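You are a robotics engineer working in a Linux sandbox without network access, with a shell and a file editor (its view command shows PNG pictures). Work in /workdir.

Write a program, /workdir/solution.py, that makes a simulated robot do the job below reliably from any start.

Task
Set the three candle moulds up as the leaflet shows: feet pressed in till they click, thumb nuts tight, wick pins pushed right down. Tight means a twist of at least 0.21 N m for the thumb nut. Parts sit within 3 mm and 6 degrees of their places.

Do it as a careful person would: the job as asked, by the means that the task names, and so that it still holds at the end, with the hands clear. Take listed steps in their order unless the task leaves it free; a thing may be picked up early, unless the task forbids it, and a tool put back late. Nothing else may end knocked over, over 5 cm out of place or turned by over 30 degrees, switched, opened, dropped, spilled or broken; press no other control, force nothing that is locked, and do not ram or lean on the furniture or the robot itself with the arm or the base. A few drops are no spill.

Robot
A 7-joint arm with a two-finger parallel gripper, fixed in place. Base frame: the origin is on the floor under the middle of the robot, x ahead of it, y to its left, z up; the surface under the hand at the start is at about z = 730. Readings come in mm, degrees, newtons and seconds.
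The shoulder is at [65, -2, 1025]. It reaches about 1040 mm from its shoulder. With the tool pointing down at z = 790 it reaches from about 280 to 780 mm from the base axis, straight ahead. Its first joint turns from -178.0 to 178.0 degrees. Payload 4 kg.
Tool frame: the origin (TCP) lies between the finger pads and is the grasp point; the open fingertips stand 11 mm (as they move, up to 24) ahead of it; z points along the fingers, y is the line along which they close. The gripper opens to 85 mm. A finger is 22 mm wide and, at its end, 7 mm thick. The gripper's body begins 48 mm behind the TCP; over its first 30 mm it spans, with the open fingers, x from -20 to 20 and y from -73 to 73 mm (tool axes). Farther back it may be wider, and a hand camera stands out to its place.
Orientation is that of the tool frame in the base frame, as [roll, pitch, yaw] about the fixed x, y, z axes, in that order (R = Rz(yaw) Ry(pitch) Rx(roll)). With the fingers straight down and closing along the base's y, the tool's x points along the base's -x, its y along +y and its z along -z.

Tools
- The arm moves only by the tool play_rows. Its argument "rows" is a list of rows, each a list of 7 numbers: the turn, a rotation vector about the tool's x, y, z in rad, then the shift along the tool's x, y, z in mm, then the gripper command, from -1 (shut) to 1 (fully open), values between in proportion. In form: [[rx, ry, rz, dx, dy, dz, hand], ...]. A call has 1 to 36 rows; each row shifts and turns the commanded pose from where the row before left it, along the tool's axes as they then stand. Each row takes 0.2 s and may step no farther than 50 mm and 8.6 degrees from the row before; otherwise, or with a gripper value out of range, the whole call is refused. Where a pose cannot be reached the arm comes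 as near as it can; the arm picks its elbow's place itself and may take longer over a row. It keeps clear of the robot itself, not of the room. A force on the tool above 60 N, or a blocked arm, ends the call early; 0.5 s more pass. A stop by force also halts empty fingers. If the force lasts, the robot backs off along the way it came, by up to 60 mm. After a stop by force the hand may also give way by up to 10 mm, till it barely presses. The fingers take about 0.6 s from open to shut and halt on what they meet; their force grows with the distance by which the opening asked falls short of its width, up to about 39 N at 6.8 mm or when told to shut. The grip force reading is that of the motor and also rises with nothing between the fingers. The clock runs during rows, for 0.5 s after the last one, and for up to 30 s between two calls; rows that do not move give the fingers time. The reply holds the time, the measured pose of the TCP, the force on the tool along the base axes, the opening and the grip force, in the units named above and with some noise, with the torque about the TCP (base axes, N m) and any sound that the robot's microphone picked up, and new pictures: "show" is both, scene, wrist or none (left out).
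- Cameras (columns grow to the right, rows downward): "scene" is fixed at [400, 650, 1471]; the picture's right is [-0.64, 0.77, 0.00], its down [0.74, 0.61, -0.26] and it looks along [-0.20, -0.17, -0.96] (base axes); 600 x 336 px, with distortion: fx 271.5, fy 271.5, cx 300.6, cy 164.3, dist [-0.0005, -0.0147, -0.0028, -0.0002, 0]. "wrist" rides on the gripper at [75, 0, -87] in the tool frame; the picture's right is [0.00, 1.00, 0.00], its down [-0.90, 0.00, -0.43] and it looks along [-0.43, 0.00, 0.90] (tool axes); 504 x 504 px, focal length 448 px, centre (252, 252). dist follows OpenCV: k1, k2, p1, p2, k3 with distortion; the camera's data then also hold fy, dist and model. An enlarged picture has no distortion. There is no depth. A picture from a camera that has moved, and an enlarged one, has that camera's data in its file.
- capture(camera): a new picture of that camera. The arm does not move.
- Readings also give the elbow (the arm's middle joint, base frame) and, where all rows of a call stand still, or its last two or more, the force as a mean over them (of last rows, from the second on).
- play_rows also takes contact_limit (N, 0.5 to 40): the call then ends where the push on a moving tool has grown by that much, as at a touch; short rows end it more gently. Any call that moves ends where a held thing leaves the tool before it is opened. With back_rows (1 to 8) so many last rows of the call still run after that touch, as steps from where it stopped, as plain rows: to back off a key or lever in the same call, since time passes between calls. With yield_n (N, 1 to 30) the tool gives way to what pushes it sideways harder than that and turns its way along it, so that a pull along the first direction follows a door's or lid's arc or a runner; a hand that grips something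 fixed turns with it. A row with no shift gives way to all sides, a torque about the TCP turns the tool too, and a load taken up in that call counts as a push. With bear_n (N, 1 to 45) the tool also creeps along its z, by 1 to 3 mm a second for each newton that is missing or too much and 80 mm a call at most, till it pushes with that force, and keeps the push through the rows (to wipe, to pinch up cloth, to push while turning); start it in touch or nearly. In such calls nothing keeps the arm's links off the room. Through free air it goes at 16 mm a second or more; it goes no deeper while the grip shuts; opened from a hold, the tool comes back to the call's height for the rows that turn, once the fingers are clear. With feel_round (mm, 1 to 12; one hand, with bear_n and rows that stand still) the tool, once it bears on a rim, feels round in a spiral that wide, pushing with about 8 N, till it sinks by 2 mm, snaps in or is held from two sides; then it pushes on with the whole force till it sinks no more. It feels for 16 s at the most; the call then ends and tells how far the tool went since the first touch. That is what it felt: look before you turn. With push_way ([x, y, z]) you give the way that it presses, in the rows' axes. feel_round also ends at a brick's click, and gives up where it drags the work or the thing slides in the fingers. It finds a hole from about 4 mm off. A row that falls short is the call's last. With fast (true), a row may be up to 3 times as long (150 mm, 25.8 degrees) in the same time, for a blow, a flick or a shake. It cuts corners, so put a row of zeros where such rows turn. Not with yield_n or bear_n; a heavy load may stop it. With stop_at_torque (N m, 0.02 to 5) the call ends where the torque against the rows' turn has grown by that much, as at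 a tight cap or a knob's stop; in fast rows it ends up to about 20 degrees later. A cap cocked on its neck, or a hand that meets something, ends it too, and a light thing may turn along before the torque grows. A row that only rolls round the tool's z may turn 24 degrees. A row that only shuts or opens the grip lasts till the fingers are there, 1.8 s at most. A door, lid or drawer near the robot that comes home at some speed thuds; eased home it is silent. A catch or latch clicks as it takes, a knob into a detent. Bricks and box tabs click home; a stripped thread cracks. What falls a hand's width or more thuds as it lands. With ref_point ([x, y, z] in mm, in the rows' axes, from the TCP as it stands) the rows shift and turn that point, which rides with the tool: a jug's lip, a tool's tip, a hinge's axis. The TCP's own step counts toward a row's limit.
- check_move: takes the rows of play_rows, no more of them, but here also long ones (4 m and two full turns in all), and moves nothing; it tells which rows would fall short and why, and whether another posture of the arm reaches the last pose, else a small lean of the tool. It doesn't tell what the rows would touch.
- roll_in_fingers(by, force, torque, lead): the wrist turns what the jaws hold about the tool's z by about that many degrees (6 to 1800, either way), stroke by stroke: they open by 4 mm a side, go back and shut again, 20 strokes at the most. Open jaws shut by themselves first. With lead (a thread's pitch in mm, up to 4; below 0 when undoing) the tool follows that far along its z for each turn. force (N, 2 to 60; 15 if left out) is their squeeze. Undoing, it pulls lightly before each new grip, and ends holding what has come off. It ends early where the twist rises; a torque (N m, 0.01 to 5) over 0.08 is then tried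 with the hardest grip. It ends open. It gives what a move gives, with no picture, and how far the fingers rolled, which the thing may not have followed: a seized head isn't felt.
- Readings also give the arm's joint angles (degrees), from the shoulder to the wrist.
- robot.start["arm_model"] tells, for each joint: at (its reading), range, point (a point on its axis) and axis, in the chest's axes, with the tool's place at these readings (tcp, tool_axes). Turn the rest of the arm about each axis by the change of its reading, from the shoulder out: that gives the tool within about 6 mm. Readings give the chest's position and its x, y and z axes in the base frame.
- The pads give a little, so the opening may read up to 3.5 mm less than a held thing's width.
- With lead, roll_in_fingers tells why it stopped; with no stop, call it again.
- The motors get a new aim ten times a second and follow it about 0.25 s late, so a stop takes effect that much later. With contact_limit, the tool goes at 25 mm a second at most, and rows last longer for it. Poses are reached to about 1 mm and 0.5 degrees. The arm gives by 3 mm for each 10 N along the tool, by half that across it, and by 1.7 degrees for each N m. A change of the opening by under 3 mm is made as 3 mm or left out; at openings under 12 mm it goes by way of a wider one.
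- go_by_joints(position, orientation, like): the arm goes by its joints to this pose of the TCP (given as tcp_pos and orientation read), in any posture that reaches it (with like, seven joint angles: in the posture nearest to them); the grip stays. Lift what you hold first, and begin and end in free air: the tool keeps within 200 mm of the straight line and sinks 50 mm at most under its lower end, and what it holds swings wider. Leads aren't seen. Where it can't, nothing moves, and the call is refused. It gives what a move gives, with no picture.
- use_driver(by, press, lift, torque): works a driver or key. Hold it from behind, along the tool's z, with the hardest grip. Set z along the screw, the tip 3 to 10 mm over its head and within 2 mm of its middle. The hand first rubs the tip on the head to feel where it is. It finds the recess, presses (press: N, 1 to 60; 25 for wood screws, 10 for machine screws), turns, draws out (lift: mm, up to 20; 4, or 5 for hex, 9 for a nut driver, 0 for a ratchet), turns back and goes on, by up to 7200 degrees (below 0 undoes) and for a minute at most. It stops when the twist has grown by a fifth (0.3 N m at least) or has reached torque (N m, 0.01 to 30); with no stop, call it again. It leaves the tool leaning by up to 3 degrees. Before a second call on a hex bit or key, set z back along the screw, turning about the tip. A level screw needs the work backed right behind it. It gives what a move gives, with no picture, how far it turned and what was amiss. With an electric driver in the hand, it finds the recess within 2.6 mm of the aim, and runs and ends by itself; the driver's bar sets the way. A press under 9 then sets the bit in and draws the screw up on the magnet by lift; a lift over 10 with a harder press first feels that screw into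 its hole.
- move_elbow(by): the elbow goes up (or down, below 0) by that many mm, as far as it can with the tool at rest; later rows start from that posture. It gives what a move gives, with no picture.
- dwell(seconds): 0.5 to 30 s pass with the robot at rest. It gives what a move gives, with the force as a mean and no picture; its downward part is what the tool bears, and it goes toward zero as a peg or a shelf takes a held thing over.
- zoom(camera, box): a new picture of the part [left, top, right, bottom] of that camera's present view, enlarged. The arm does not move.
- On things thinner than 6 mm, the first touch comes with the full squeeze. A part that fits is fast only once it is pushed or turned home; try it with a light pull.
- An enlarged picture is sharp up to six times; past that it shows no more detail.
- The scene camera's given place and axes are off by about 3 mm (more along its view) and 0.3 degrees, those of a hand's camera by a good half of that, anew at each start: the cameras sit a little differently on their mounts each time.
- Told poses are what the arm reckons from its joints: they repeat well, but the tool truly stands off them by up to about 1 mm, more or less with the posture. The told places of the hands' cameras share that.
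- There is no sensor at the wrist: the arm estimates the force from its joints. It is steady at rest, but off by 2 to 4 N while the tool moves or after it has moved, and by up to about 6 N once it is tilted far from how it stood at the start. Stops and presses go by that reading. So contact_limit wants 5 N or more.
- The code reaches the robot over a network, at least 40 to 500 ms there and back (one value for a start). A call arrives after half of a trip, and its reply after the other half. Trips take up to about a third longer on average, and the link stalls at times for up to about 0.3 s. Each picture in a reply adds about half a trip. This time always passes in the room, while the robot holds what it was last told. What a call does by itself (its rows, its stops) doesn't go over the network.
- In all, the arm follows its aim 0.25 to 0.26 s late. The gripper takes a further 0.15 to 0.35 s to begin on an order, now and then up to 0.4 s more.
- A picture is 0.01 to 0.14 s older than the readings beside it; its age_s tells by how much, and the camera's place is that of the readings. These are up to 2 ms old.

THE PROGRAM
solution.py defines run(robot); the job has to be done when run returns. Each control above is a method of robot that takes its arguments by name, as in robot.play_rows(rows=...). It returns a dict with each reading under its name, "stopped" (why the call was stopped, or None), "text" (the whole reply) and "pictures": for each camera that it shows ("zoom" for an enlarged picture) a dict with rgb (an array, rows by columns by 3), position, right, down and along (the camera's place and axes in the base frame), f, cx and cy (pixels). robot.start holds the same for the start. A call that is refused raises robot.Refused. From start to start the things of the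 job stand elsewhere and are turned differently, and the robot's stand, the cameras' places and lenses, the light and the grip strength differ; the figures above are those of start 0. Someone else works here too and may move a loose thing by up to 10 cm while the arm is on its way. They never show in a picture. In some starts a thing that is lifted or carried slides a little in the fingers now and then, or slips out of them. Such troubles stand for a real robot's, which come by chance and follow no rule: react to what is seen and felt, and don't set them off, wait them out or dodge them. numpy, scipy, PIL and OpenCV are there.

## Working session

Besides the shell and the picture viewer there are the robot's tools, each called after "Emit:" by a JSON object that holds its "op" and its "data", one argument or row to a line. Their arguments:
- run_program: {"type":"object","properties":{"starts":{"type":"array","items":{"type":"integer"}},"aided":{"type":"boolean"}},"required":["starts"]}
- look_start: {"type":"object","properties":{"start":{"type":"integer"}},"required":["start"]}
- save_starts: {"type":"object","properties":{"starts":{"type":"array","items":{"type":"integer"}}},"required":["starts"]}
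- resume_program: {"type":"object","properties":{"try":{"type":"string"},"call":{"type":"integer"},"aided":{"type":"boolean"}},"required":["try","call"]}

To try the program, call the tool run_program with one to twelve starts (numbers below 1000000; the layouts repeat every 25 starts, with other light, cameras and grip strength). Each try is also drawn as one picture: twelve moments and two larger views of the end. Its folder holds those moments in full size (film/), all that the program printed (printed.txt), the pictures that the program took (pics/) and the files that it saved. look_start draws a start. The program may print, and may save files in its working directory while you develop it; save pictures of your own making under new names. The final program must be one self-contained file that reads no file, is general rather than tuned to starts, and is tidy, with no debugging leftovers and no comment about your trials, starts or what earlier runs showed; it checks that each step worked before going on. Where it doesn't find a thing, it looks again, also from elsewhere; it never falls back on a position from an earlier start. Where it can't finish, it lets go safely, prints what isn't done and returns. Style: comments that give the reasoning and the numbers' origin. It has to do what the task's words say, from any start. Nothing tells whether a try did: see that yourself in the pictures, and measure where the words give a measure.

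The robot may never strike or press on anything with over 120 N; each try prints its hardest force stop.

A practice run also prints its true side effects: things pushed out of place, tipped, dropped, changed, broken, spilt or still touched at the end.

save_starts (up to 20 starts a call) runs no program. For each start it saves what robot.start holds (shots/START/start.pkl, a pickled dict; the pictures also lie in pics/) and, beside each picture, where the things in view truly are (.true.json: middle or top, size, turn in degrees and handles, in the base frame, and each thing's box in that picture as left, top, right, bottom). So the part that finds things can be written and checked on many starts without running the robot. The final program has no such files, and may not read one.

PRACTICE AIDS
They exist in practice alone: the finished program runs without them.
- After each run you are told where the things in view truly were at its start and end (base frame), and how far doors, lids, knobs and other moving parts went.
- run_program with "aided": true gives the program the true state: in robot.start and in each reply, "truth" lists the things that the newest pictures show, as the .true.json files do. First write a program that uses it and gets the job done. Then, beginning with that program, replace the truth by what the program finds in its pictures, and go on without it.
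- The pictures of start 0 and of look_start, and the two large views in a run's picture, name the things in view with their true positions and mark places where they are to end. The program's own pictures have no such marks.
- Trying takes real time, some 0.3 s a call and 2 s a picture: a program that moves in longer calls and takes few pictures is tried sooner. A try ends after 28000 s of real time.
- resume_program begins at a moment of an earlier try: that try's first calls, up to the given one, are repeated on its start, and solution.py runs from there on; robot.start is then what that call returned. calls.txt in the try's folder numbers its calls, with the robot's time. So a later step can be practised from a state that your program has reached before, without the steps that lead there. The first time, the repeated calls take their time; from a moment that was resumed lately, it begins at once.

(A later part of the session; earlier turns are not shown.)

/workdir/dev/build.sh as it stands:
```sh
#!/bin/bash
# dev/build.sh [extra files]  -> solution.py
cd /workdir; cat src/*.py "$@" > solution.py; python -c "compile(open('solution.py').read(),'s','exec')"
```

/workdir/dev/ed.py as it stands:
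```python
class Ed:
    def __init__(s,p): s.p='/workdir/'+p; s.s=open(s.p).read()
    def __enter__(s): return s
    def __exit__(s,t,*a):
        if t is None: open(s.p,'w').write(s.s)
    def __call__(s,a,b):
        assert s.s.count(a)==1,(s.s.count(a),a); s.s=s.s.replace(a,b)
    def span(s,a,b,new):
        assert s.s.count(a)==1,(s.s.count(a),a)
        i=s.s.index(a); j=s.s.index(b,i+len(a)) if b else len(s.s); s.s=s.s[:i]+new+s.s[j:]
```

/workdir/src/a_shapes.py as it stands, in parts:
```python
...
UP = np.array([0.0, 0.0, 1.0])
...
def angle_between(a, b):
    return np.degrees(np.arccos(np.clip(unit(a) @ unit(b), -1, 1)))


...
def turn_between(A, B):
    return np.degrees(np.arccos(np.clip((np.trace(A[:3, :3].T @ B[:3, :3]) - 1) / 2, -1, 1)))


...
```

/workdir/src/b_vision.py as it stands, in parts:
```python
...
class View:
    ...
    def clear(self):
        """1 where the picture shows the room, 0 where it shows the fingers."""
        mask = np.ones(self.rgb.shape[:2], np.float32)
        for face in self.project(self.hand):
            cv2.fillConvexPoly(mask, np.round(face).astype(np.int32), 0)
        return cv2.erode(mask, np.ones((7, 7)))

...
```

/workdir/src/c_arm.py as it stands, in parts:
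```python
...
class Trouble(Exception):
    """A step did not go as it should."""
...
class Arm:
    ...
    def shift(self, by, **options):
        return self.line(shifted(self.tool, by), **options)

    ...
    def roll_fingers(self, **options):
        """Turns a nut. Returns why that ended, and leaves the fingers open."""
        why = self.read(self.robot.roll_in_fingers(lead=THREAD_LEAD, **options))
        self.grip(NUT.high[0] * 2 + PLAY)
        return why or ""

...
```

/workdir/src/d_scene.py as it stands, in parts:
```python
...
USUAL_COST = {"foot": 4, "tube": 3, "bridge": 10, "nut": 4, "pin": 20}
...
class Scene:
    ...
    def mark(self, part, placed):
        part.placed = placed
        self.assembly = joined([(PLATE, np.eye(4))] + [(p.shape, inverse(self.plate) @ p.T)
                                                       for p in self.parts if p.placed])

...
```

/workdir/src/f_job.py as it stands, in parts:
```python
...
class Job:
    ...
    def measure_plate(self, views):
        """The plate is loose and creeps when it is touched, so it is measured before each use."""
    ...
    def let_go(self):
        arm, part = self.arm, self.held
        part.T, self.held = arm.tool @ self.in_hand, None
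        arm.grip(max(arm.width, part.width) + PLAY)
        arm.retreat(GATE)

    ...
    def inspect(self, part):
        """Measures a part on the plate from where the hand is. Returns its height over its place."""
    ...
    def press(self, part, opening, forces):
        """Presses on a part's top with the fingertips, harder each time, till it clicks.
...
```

```bash
cd /workdir; cat > tmp/e1.py <<'EOF'
import sys; sys.path.insert(0,'dev')
from ed import Ed
with Ed('src/d_scene.py') as r:
    r('''        self.placed = self.done = False
        self.failed = []            # tool poses from which taking it has gone wrong
''','''        self.placed = self.done = False
        self.fast = False           # clicked in or on its thread: a pull would drag the plate along
        self.failed = []            # tool poses from which taking it has gone wrong
        self.moves = 0              # how often it has been set down for a better grip
''')
    r('''        if (np.hypot(*aside) > 2.5 or angle_between(T[:3, 2], UP) > 7 or turn_between(place, T) > 12
                or not -3 < above < (27 if part.kind == "pin" else part.rest + 2.5)):
            return False
''','''        askew = part.kind != "nut" and turn_between(place, T) > 12
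        if (askew or np.hypot(*aside) > 2.5 or angle_between(T[:3, 2], UP) > 7
                or not -3 < above < (27 if part.kind == "pin" else part.rest + 2.5)):
            return False
''')
with Ed('src/f_job.py') as r:
    r('''        if cost > USUAL_COST[part.kind] + 5:
''','''        if cost > USUAL_COST[part.kind] + 5 + 10 * part.moves:
''')
    r('''        arm.shift(-9 * UP, step=2, contact_limit=5)
        self.let_go()
''','''        arm.shift(-9 * UP, step=2, contact_limit=5)
        self.held.moves += 1
        self.let_go()
''')
    r('''        self.measure_plate([view])
        place = scene.plate @ part.place
''','''        try:
            self.measure_plate([view])
        finally:
            scene.mark(part, part.fast)
        place = scene.plate @ part.place
''')
    r('''            for _ in range(3):
                if "snap" in arm.sounds:
                    return
                self.press(part, 24, (15, 25, 33))
                self.inspect(part)
            raise Trouble(f"the {part.name} doesn't click")
''','''            for _ in range(3):
                if not part.fast and "snap" not in arm.sounds:
                    self.press(part, 24, (15, 25, 33))
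                part.fast = part.fast or "snap" in arm.sounds
                arm.sounds.clear()
                self.inspect(part)
                if part.fast:
                    return
            raise Trouble(f"the {part.name} doesn't click")
''')
    r('''        before = arm.tool[2, 3]
        why = arm.roll_fingers(**options)
''','''        before, nut.fast = arm.tool[2, 3], True
        why = arm.roll_fingers(**options)
''')
EOF
python tmp/e1.py; cat src/a_shapes.py src/b_vision.py
```

```text
"""Sets up the candle mould set as its leaflet shows: feet, tubes, bridge, thumb nuts, wick pins.

Every part has a known shape, whose edges are fitted to pictures of the hand's camera. A part is
measured where it lies, again in the fingers, and its place is measured just before it goes in.
Parts that lie on their side, lean, or are too far off for an upright hand are first stood on a
free spot of the board. Units are mm, degrees and newtons; a pose is a 4 x 4 matrix in the base
frame.
"""
import itertools
import re
from contextlib import suppress
from functools import cached_property, partial
from typing import NamedTuple

import cv2
import numpy as np
from scipy import ndimage
from scipy.spatial import cKDTree
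from scipy.spatial.transform import Rotation

# ------------------------------------------------------------------------------------------------
# Poses
# ------------------------------------------------------------------------------------------------

UP = np.array([0.0, 0.0, 1.0])
EYE = np.eye(3)
DOWN = np.diag([1.0, -1.0, -1.0])   # the tool pointing down, its camera on the +x side


def first(items):
    return items[0]


def unit(v):
    return v / np.maximum(np.linalg.norm(v, axis=-1, keepdims=True), 1e-9)


def wrap(angle):
    return (angle + 180) % 360 - 180


def turn(axis, angle):
    """Rotation matrix about an axis (a vector, or 0, 1, 2 for x, y, z)."""
    axis = EYE[axis] if isinstance(axis, int) else unit(np.asarray(axis, float))
    return cv2.Rodrigues(axis * np.radians(angle))[0]


def pose(place=(0, 0, 0), axes=EYE):
    T = np.eye(4)
    T[:3, :3], T[:3, 3] = axes, place
    return T


def inverse(T):
    return pose(-T[:3, :3].T @ T[:3, 3], T[:3, :3].T)


def apply(T, points):
    return np.asarray(points) @ T[:3, :3].T + T[:3, 3]


def shifted(T, by):
    return pose(T[:3, 3] + by, T[:3, :3])


def backed(T, by):
    return shifted(T, -by * T[:3, 2])


def turned(T, R, about):
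    return pose(R @ (T[:3, 3] - about) + about, R @ T[:3, :3])


def angle_between(a, b):
    return np.degrees(np.arccos(np.clip(unit(a) @ unit(b), -1, 1)))


def distance(A, B):
    return np.linalg.norm(A[:3, 3] - B[:3, 3])


def turn_between(A, B):
    return np.degrees(np.arccos(np.clip((np.trace(A[:3, :3].T @ B[:3, :3]) - 1) / 2, -1, 1)))


def heading(v):
    return np.degrees(np.arctan2(v[1], v[0]))


def swing(a, b):
    """The smallest rotation that takes direction a to direction b."""
    axis = np.cross(a, b)
    return turn(axis if np.linalg.norm(axis) > 1e-9 else 0, angle_between(a, b))


def levelled(T, z):
    return pose([*T[:2, 3], z], turn(2, heading(T[:3, 0])))


def grid(T, half, step):
    """Points that fill a rectangle with these half sides, round the origin of the frame T."""
    x, y = (np.arange(-h, h + 0.01, step) for h in np.broadcast_to(half, 2))
    return apply(T, np.stack(np.meshgrid(x, y, [0.0], indexing="ij"), axis=-1).reshape(-1, 3))


# ------------------------------------------------------------------------------------------------
# Shapes. All sizes were measured in enlarged pictures of the parts, to about 0.2 mm. A shape's
# origin is the middle of its underside, as it stands in the finished set.
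# ------------------------------------------------------------------------------------------------

TABLE_Z = 730.0
BOARD_THICK = 9.0
BOARD_Z = TABLE_Z + BOARD_THICK
BOARD_HALF = np.array([290.0, 170.0])
PLATE_HALF = np.array([137.0, 39.8])
PLATE_THICK = 12.0
SEAT_HIGH = 6.0
FLANGE_HIGH = 17.0
FOOT_HIGH = 28.0
TUBE_LONG = 80.0
POST_X = 124.0
POST_TOP = 140.3
BRIDGE_THICK = 14.0
BRIDGE_Z = PLATE_THICK + FLANGE_HIGH + TUBE_LONG    # the bridge lies on the tubes
NUT_HIGH = 16.0
THREAD_LEAD = 1.25                                  # the posts are M8
PIN_ROD = 100.0
PIN_LONG = 121.0
HOLDER_HIGH = 40.0
HOLDER_PLACE = (0, 134, BOARD_THICK)                # the pins' holder is fixed to the board
HOLDER_HOLES = (-60, 0, 60)
ROUND = 32                                          # sides that stand for a circle

# For each mould: its sides, half its flange's width, and its seat's place along the plate.
MOULDS = {"square": (4, 24.5, -75.0), "round": (ROUND, 27.0, 0.0), "six-sided": (6, 26.5, 75.0)}


def lathe(sides, profile, creases=(), ribs=(), x=0.0, stretch=(1, 1)):
    """Faces and edges of a many-sided body with this profile of (half width, height) pairs.

    The rings listed in creases, and the corners along the stretches listed in ribs, always show
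    in a picture. Other edges have too little contrast, and count only where they form an outline.
    """
    a = 2 * np.pi * (np.arange(sides) + (0.5 if sides % 4 == 0 else 0)) / sides
    ring = np.c_[np.cos(a), np.sin(a)] / np.cos(np.pi / sides) * stretch
    V = np.array([np.c_[ring * r + [x, 0], np.full(sides, z)] for r, z in profile])
    W = np.roll(V, -1, axis=1)
    faces = np.stack([V[:-1], W[:-1], W[1:], V[1:]], axis=2)
    N = unit(np.cross(faces[:, :, 2] - faces[:, :, 0], faces[:, :, 3] - faces[:, :, 1]))
    edges = [(V[i, k], W[i, k], N[i - 1, k], N[i, k], i in creases)
             for i in range(1, len(profile) - 1) for k in range(sides)]
    edges += [(V[i, k], V[i + 1, k], N[i, k - 1], N[i, k], i in ribs and sides <= 6)
              for i in range(len(profile) - 1) for k in range(sides)]
    return faces.reshape(-1, 4, 3), [e for e in edges if e[2] @ e[3] < 0.9999]


def block(half, high, **marks):
    return lathe(4, [(0, 0), (1, 0), (1, high), (0, high)], stretch=half, **marks)


def hole(radius, x, z, side):
    """The mouth of a hole in a face at height z that looks up (side 1) or down (side -1)."""
    profile = [(radius + 0.1, z), (radius, z), (radius, z - 0.1 * side)][::side]
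    return lathe(16, profile, creases=[1], x=x)


def face_points(face, gap):
    a, b, c, d = face
    u = np.linspace(0, 1, 2 + int(max(np.linalg.norm([b - a, c - d], axis=1)) / gap))[:, None, None]
    v = np.linspace(0, 1, 2 + int(np.linalg.norm(d - a) / gap))[:, None]
    return ((a + u * (b - a)) * (1 - v) + (d + u * (c - d)) * v).reshape(-1, 3)


def thinned(points, cell):
    """One point for each cube of this size: the one farthest out from the points' middle."""
    points = points[np.argsort(-np.linalg.norm(points - points.mean(axis=0), axis=1))]
    return points[np.unique(np.round(points / cell), axis=0, return_index=True)[1]]


class Shape:
    """Faces that hide things, points along the edges, and a cloud of points on the surface."""

    def __init__(self, pieces, gap=2.0):
        self.pieces = pieces
        self.faces = np.concatenate([faces for faces, _ in pieces])
        a, b, n1, n2, crease = map(np.array, zip(*[e for _, edges in pieces for e in edges]))
        counts = np.maximum(1, np.round(np.linalg.norm(b - a, axis=1) / gap)).astype(int)
        i = np.repeat(np.arange(len(a)), counts)
        t = np.concatenate([(np.arange(n) + 0.5) / n for n in counts])
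        self.points = a[i] + t[:, None] * (b - a)[i]
        self.tangents, self.crease = unit(b - a)[i], crease[i]
        self.normals = n1[i], n2[i]
        corners = self.faces.reshape(-1, 3)
        self.low, self.high = corners.min(axis=0), corners.max(axis=0)
        self.middle = (self.low + self.high) / 2
        self.radius = np.linalg.norm(corners - self.middle, axis=1).max()
        self.cloud = thinned(np.concatenate([face_points(face, 3) for face in self.faces]), 4)


def joined(members):
    """One shape made of several, each given with its pose."""
    return Shape([(apply(T, faces), [(*apply(T, [a, b]), T[:3, :3] @ n1, T[:3, :3] @ n2, crease)
                                     for a, b, n1, n2, crease in edges])
                  for shape, T in members for faces, edges in shape.pieces], gap=2.5)


def foot_shape(sides, r):
    spigot = r - 6.5
    return Shape([lathe(sides, [(0, 0), (r - 0.8, 0), (r, 0.8), (r, FLANGE_HIGH),
                                (spigot, FLANGE_HIGH), (spigot, 23.9), (spigot - 2.5, FOOT_HIGH),
                                (12, FOOT_HIGH), (2.55, 16.6), (2.55, 0), (3, 0)],
                        creases=[3, 4, 6, 7, 8, 9], ribs=[2])])


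def tube_shape(sides, r):
    outer, inner = r - 3, r - 6
    return Shape([lathe(sides, [(inner, 1), (inner, 0), (outer, 0), (outer, TUBE_LONG),
                                (inner, TUBE_LONG), (inner, 1)], creases=[1, 2, 3, 4], ribs=[2])])


def plate_shape():
    z, top = PLATE_THICK, PLATE_THICK + SEAT_HIGH
    seats = [lathe(sides, [(r + 4, z), (r + 3.6, z), (r + 3.6, top), (r + 3.1, top),
                           (r + 0.6, top - 2.3), (r + 0.6, z), (r, z)], creases=[1, 5], x=x)
             for sides, r, x in MOULDS.values()]
    posts = [lathe(16, [(3.85, z), (3.85, POST_TOP - 0.9), (3, POST_TOP), (0, POST_TOP)],
                   creases=[2], x=x) for x in (-POST_X, POST_X)]
    return Shape(seats + posts + [block(PLATE_HALF, z - 0.5)], gap=3)


def bridge_shape():
    holes = [(4.25, -POST_X), (4.25, POST_X)] + [(2.1, x) for _, _, x in MOULDS.values()]
    return Shape([block((137.5, 12), BRIDGE_THICK, creases=[1, 2])]
                 + [hole(r, x, z, side) for r, x in holes
                    for z, side in ((BRIDGE_THICK, 1), (0, -1))], gap=3)


PLATE = plate_shape()
BRIDGE = bridge_shape()
BOARD = Shape([block(BOARD_HALF, BOARD_THICK)], gap=8)
HOLDER = Shape([block((85, 15), HOLDER_HIGH)], gap=3)
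NUT = Shape([lathe(12, [(4.2, 2), (4.2, 1.2), (5.3, 0), (7.9, 0), (7.9, 5.8), (13.5, 5.8),
                        (14.5, 6.8), (14.5, 15), (13.5, NUT_HIGH), (4.4, NUT_HIGH), (4.2, 2)],
                   creases=[1, 3, 6, 8, 9])], gap=1.5)
PIN = Shape([lathe(24, [(0, 0), (2, 0), (2, PIN_ROD), (5.8, PIN_ROD), (7.4, 101),
                        (7.4, 116.5), (5, PIN_LONG), (0, PIN_LONG)], creases=[6])])


# ------------------------------------------------------------------------------------------------
# Fitting a shape to pictures
# ------------------------------------------------------------------------------------------------

class View:
    """A picture, its camera's pose, and the faces (fingers, other parts) that hide things in it."""

    def __init__(self, picture, hand=np.zeros((0, 4, 3))):
        self.rgb = picture["rgb"]
        self.f = picture["f"]
        self.centre = np.array([picture["cx"], picture["cy"]]) - 0.5    # counted in pixel middles
        u, _, vt = np.linalg.svd(np.c_[picture["right"], picture["down"], picture["along"]])
        self.told = self.camera = pose(picture["position"], u @ vt)
        self.hand = self.cover = hand
        self.smooth = cv2.GaussianBlur(self.rgb.astype(np.float32), (0, 0), 0.8)
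        self.fields = {}

    @property
    def eye(self):
        return self.camera[:3, 3]

    def project(self, points):
        q = (points - self.eye) @ self.camera[:3, :3]
        return q[..., :2] / np.maximum(q[..., 2:], 1.0) * self.f + self.centre

    def contains(self, pixels, border=3):
        size = np.array(self.rgb.shape[1::-1])
        return ((pixels >= border) & (pixels <= size - 1 - border)).all(axis=-1)

    def scale(self, point):
        """Pixels per mm at this point."""
        return self.f / max((point - self.eye) @ self.camera[:3, 2], 1.0)

    @cached_property
    def clear(self):
        """1 where the picture shows the room, 0 where it shows the fingers."""
        mask = np.ones(self.rgb.shape[:2], np.float32)
        for face in self.project(self.hand):
            cv2.fillConvexPoly(mask, np.round(face).astype(np.int32), 0)
        return cv2.erode(mask, np.ones((7, 7)))

    def directions(self, point):
        """The edges' direction as (cos, sin) of its double angle, spread over 2 mm at this point."""
        blur = max(2, round(2 * min(self.scale(point), 4)))
        if blur not in self.fields:
            image = np.sqrt(self.smooth) * 16       # evens out contrast between light and shade
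            gx, gy = (cv2.Sobel(image, -1, *d, scale=1 / 8) for d in ((1, 0), (0, 1)))
            weight = self.clear / ((gx * gx + gy * gy).sum(axis=2) + 5.0 ** 2)  # grain is below 5
            field = np.dstack([(gx * gx - gy * gy).sum(axis=2), 2 * (gx * gy).sum(axis=2)])
            self.fields[blur] = cv2.GaussianBlur(field * weight[..., None], (0, 0), blur) * blur / 2
        return self.fields[blur]

    @cached_property
    def tint(self):
        """Red and blue against green, as logarithms. Unlike brightness, exposure leaves it alone."""
        light = np.log(self.smooth + 6)
        return light[..., [0, 2]] - light[..., [1]]

    def sees(self, points):
        """Which of these points lie in the picture, and not behind the fingers."""
        return pick_up(self.clear, self.project(points)) > 0


def sample(image, pixels):
    """The image's values at a 2D array of pixel places; zero outside it."""
    return cv2.remap(image, pixels.astype(np.float32), None, cv2.INTER_LINEAR)


def pick_up(image, pixels):
    """The image's values at a list of pixel places, however long; zero outside it."""
    x, y = np.round(np.clip(pixels, -1, image.shape[1::-1])).astype(int).T
    return np.pad(image, [(0, 1), (0, 1)] + [(0, 0)] * (image.ndim - 2))[y, x]


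def hidden(points, eye, faces):
    """Which points lie at least half a millimetre behind one of these convex faces."""
    faces = (faces - eye).astype(np.float32)
    normals = np.cross(faces[:, 2] - faces[:, 0], faces[:, 3] - faces[:, 1])
    depths = (normals * faces[:, 0]).sum(axis=1)
    front = depths < 0
    if not front.any() or not len(points):
        return np.zeros(len(points), bool)
    faces, rays = faces[front], (points - eye).astype(np.float32)
    rays *= 1 - 0.5 / np.linalg.norm(rays, axis=1, keepdims=True)
    behind = rays @ normals[front].T < depths[front]
    for k in range(4):
        behind &= rays @ np.cross(faces[:, k], faces[:, (k + 1) % 4]).T <= 0
    return behind.any(axis=1)


def outline(shape, T, view, clip=True):
    """The edge points that the view should show: their indices, pixels, and normals in it."""
    eye = apply(inverse(T), view.eye)
    a, b = (((eye - shape.points) * n).sum(axis=1) > 0 for n in shape.normals)
    i = np.flatnonzero(np.where(shape.crease, a | b, a != b))
    if clip:
        i = i[view.contains(view.project(apply(T, shape.points[i])))]
        i = i[~hidden(apply(T, shape.points[i]), view.eye, view.cover)]
    i = i[~hidden(shape.points[i], eye, shape.faces)]
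    pixels = view.project(apply(T, shape.points[i]))
    along = view.project(apply(T, shape.points[i] + 0.1 * shape.tangents[i])) - pixels
    # Edges that run toward the camera crowd into a few pixels and would count many times over.
    keep = np.linalg.norm(along, axis=1) > 0.025 * view.scale(apply(T, shape.middle))
    return i[keep], pixels[keep], unit(along[keep])[:, ::-1] * [1, -1]


def edge_offsets(view, pixels, normals, reach):
    """For each pixel, how far along its normal a clear edge lies; nan where there is none."""
    steps = np.arange(-reach - 2, reach + 3)
    line = pixels[:, None] + steps[None, :, None] * normals[:, None]
    aside = normals[:, None, ::-1] * [1.5, -1.5]
    left, middle, right = (sample(view.smooth, line + k * aside) for k in (-1, 0, 1))
    profile = (left + middle + right) / 3
    slope = np.linalg.norm(profile[:, 2:] - profile[:, :-2], axis=2) / 2
    slant = np.linalg.norm(right - left, axis=2)[:, 2:-2] / 3
    before, here, after = slope[:, :-2], slope[:, 1:-1], slope[:, 2:]
    # An edge is a peak of the slope above the grain, and runs within 30 degrees of the model's.
    peak = (here >= before) & (here > after) & (here > 2.0) & (slant < 0.6 * here + 0.5)
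    merit = peak * np.minimum(here, 7.0) * np.exp(-1.5 * (steps[2:-2] / reach) ** 2)
    rows, best = np.arange(len(pixels)), merit.argmax(axis=1)
    before, here, after = before[rows, best], here[rows, best], after[rows, best]
    offsets = steps[best + 2] + 0.5 * (before - after) / np.minimum(before - 2 * here + after, -1e-6)
    return np.where(merit[rows, best] > 0, offsets, np.nan)


def edge_equations(shape, T, view, reach, about):
    """Each matched edge point's miss in mm, and how a small shift and turn would close it.

    Returns the rows, the misses, their weights, and how many points the view should show.
    """
    i, pixels, normals = outline(shape, T, view)
    if not len(i):
        return np.zeros((0, 6)), np.zeros(0), np.zeros(0), 0
    scale = view.scale(apply(T, shape.middle))
    reach = max(2, round(reach * scale))
    offsets = edge_offsets(view, pixels, normals, reach)
    ok = np.isfinite(offsets)
    points, normals = apply(T, shape.points[i[ok]]), normals[ok]
    across = np.c_[normals, -((pixels[ok] - view.centre) * normals).sum(axis=1) / view.f]
    across = across @ view.camera[:3, :3].T
    scales = view.f / ((points - view.eye) @ view.camera[:3, 2])
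    # A point is good to about 0.7 px, but its neighbours share part of its error.
    weights = 1 / ((1.5 / scales) ** 2 + 0.3 ** 2) / (1 + (offsets[ok] / (0.35 * reach)) ** 2)
    rows = np.c_[across, np.cross(points - about, across)]
    return rows, offsets[ok] / scales, weights, len(i)


def agreement(shape, T, views):
    """The share of the shape's edge points that have an edge under them, and their number."""
    hits = count = 0
    for view in views:
        _, pixels, normals = outline(shape, T, view)
        if len(pixels):
            slack = max(1.0, 0.4 * view.scale(apply(T, shape.middle)))
            hits += (abs(edge_offsets(view, pixels, normals, int(slack) + 1)) < slack).sum()
            count += len(pixels)
    return hits / max(count, 1), count


FREE = (8, 8, 8, 15, 15, 15)            # how far a guess may be off: along and about x, y, z
FLAT = (8, 8, 0.01, 0.01, 0.01, 15)     # the same for a thing that stands on a known surface


def fit(shape, T, views, doubt=FREE, reaches=(3, 3, 2, 1.5, 1, 0.7, 0.7), axes=EYE, about=None):
    """Moves the pose T till the shape's edges lie on those in the views.

    doubt is given in these axes, for turns about this point of the shape. reaches is how far
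    from the model, in mm, each round looks for edges.
    """
    about = shape.middle if about is None else about
    frame = np.kron(np.eye(2), axes)
    prior = frame @ np.diag(1 / np.r_[doubt[:3], np.radians(doubt[3:])] ** 2) @ frame.T
    moved = np.zeros(6)
    for reach in reaches:
        pivot = apply(T, about)
        found = [edge_equations(shape, T, view, reach, pivot)[:3] for view in views]
        rows, misses, weights = map(np.concatenate, zip(*found))
        step = np.linalg.solve(rows.T @ (rows * weights[:, None]) + prior,
                               rows.T @ (weights * misses) - prior @ moved)
        moved += step
        T = shifted(turned(T, cv2.Rodrigues(step[3:])[0], pivot), step[:3])
    return T


def refit(shape, T, views, others, enough, doubt, **options):
    """Fits from the guess T, and if less than enough of the edges agree, from those of others().

    Returns the share that agrees, and the pose. Another fit has to be clearly better, and gains
    nothing by moving edges out of sight.
    """
    T = fit(shape, T, views, doubt, **options)
    best, count = agreement(shape, T, views)
    needed = best + 0.04
    for guess in others() if best < enough else []:
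        guess = fit(shape, guess, views, doubt, **options)
        share, shown = agreement(shape, guess, views)
        if share * min(shown / max(count, 1), 1) > needed:
            best, T, needed = share, guess, share * min(shown / max(count, 1), 1)
    return best, T
```

```bash
cd /workdir; dev/build.sh dev/hooks.py; wc -l solution.py
```

```text
1915 solution.py
```

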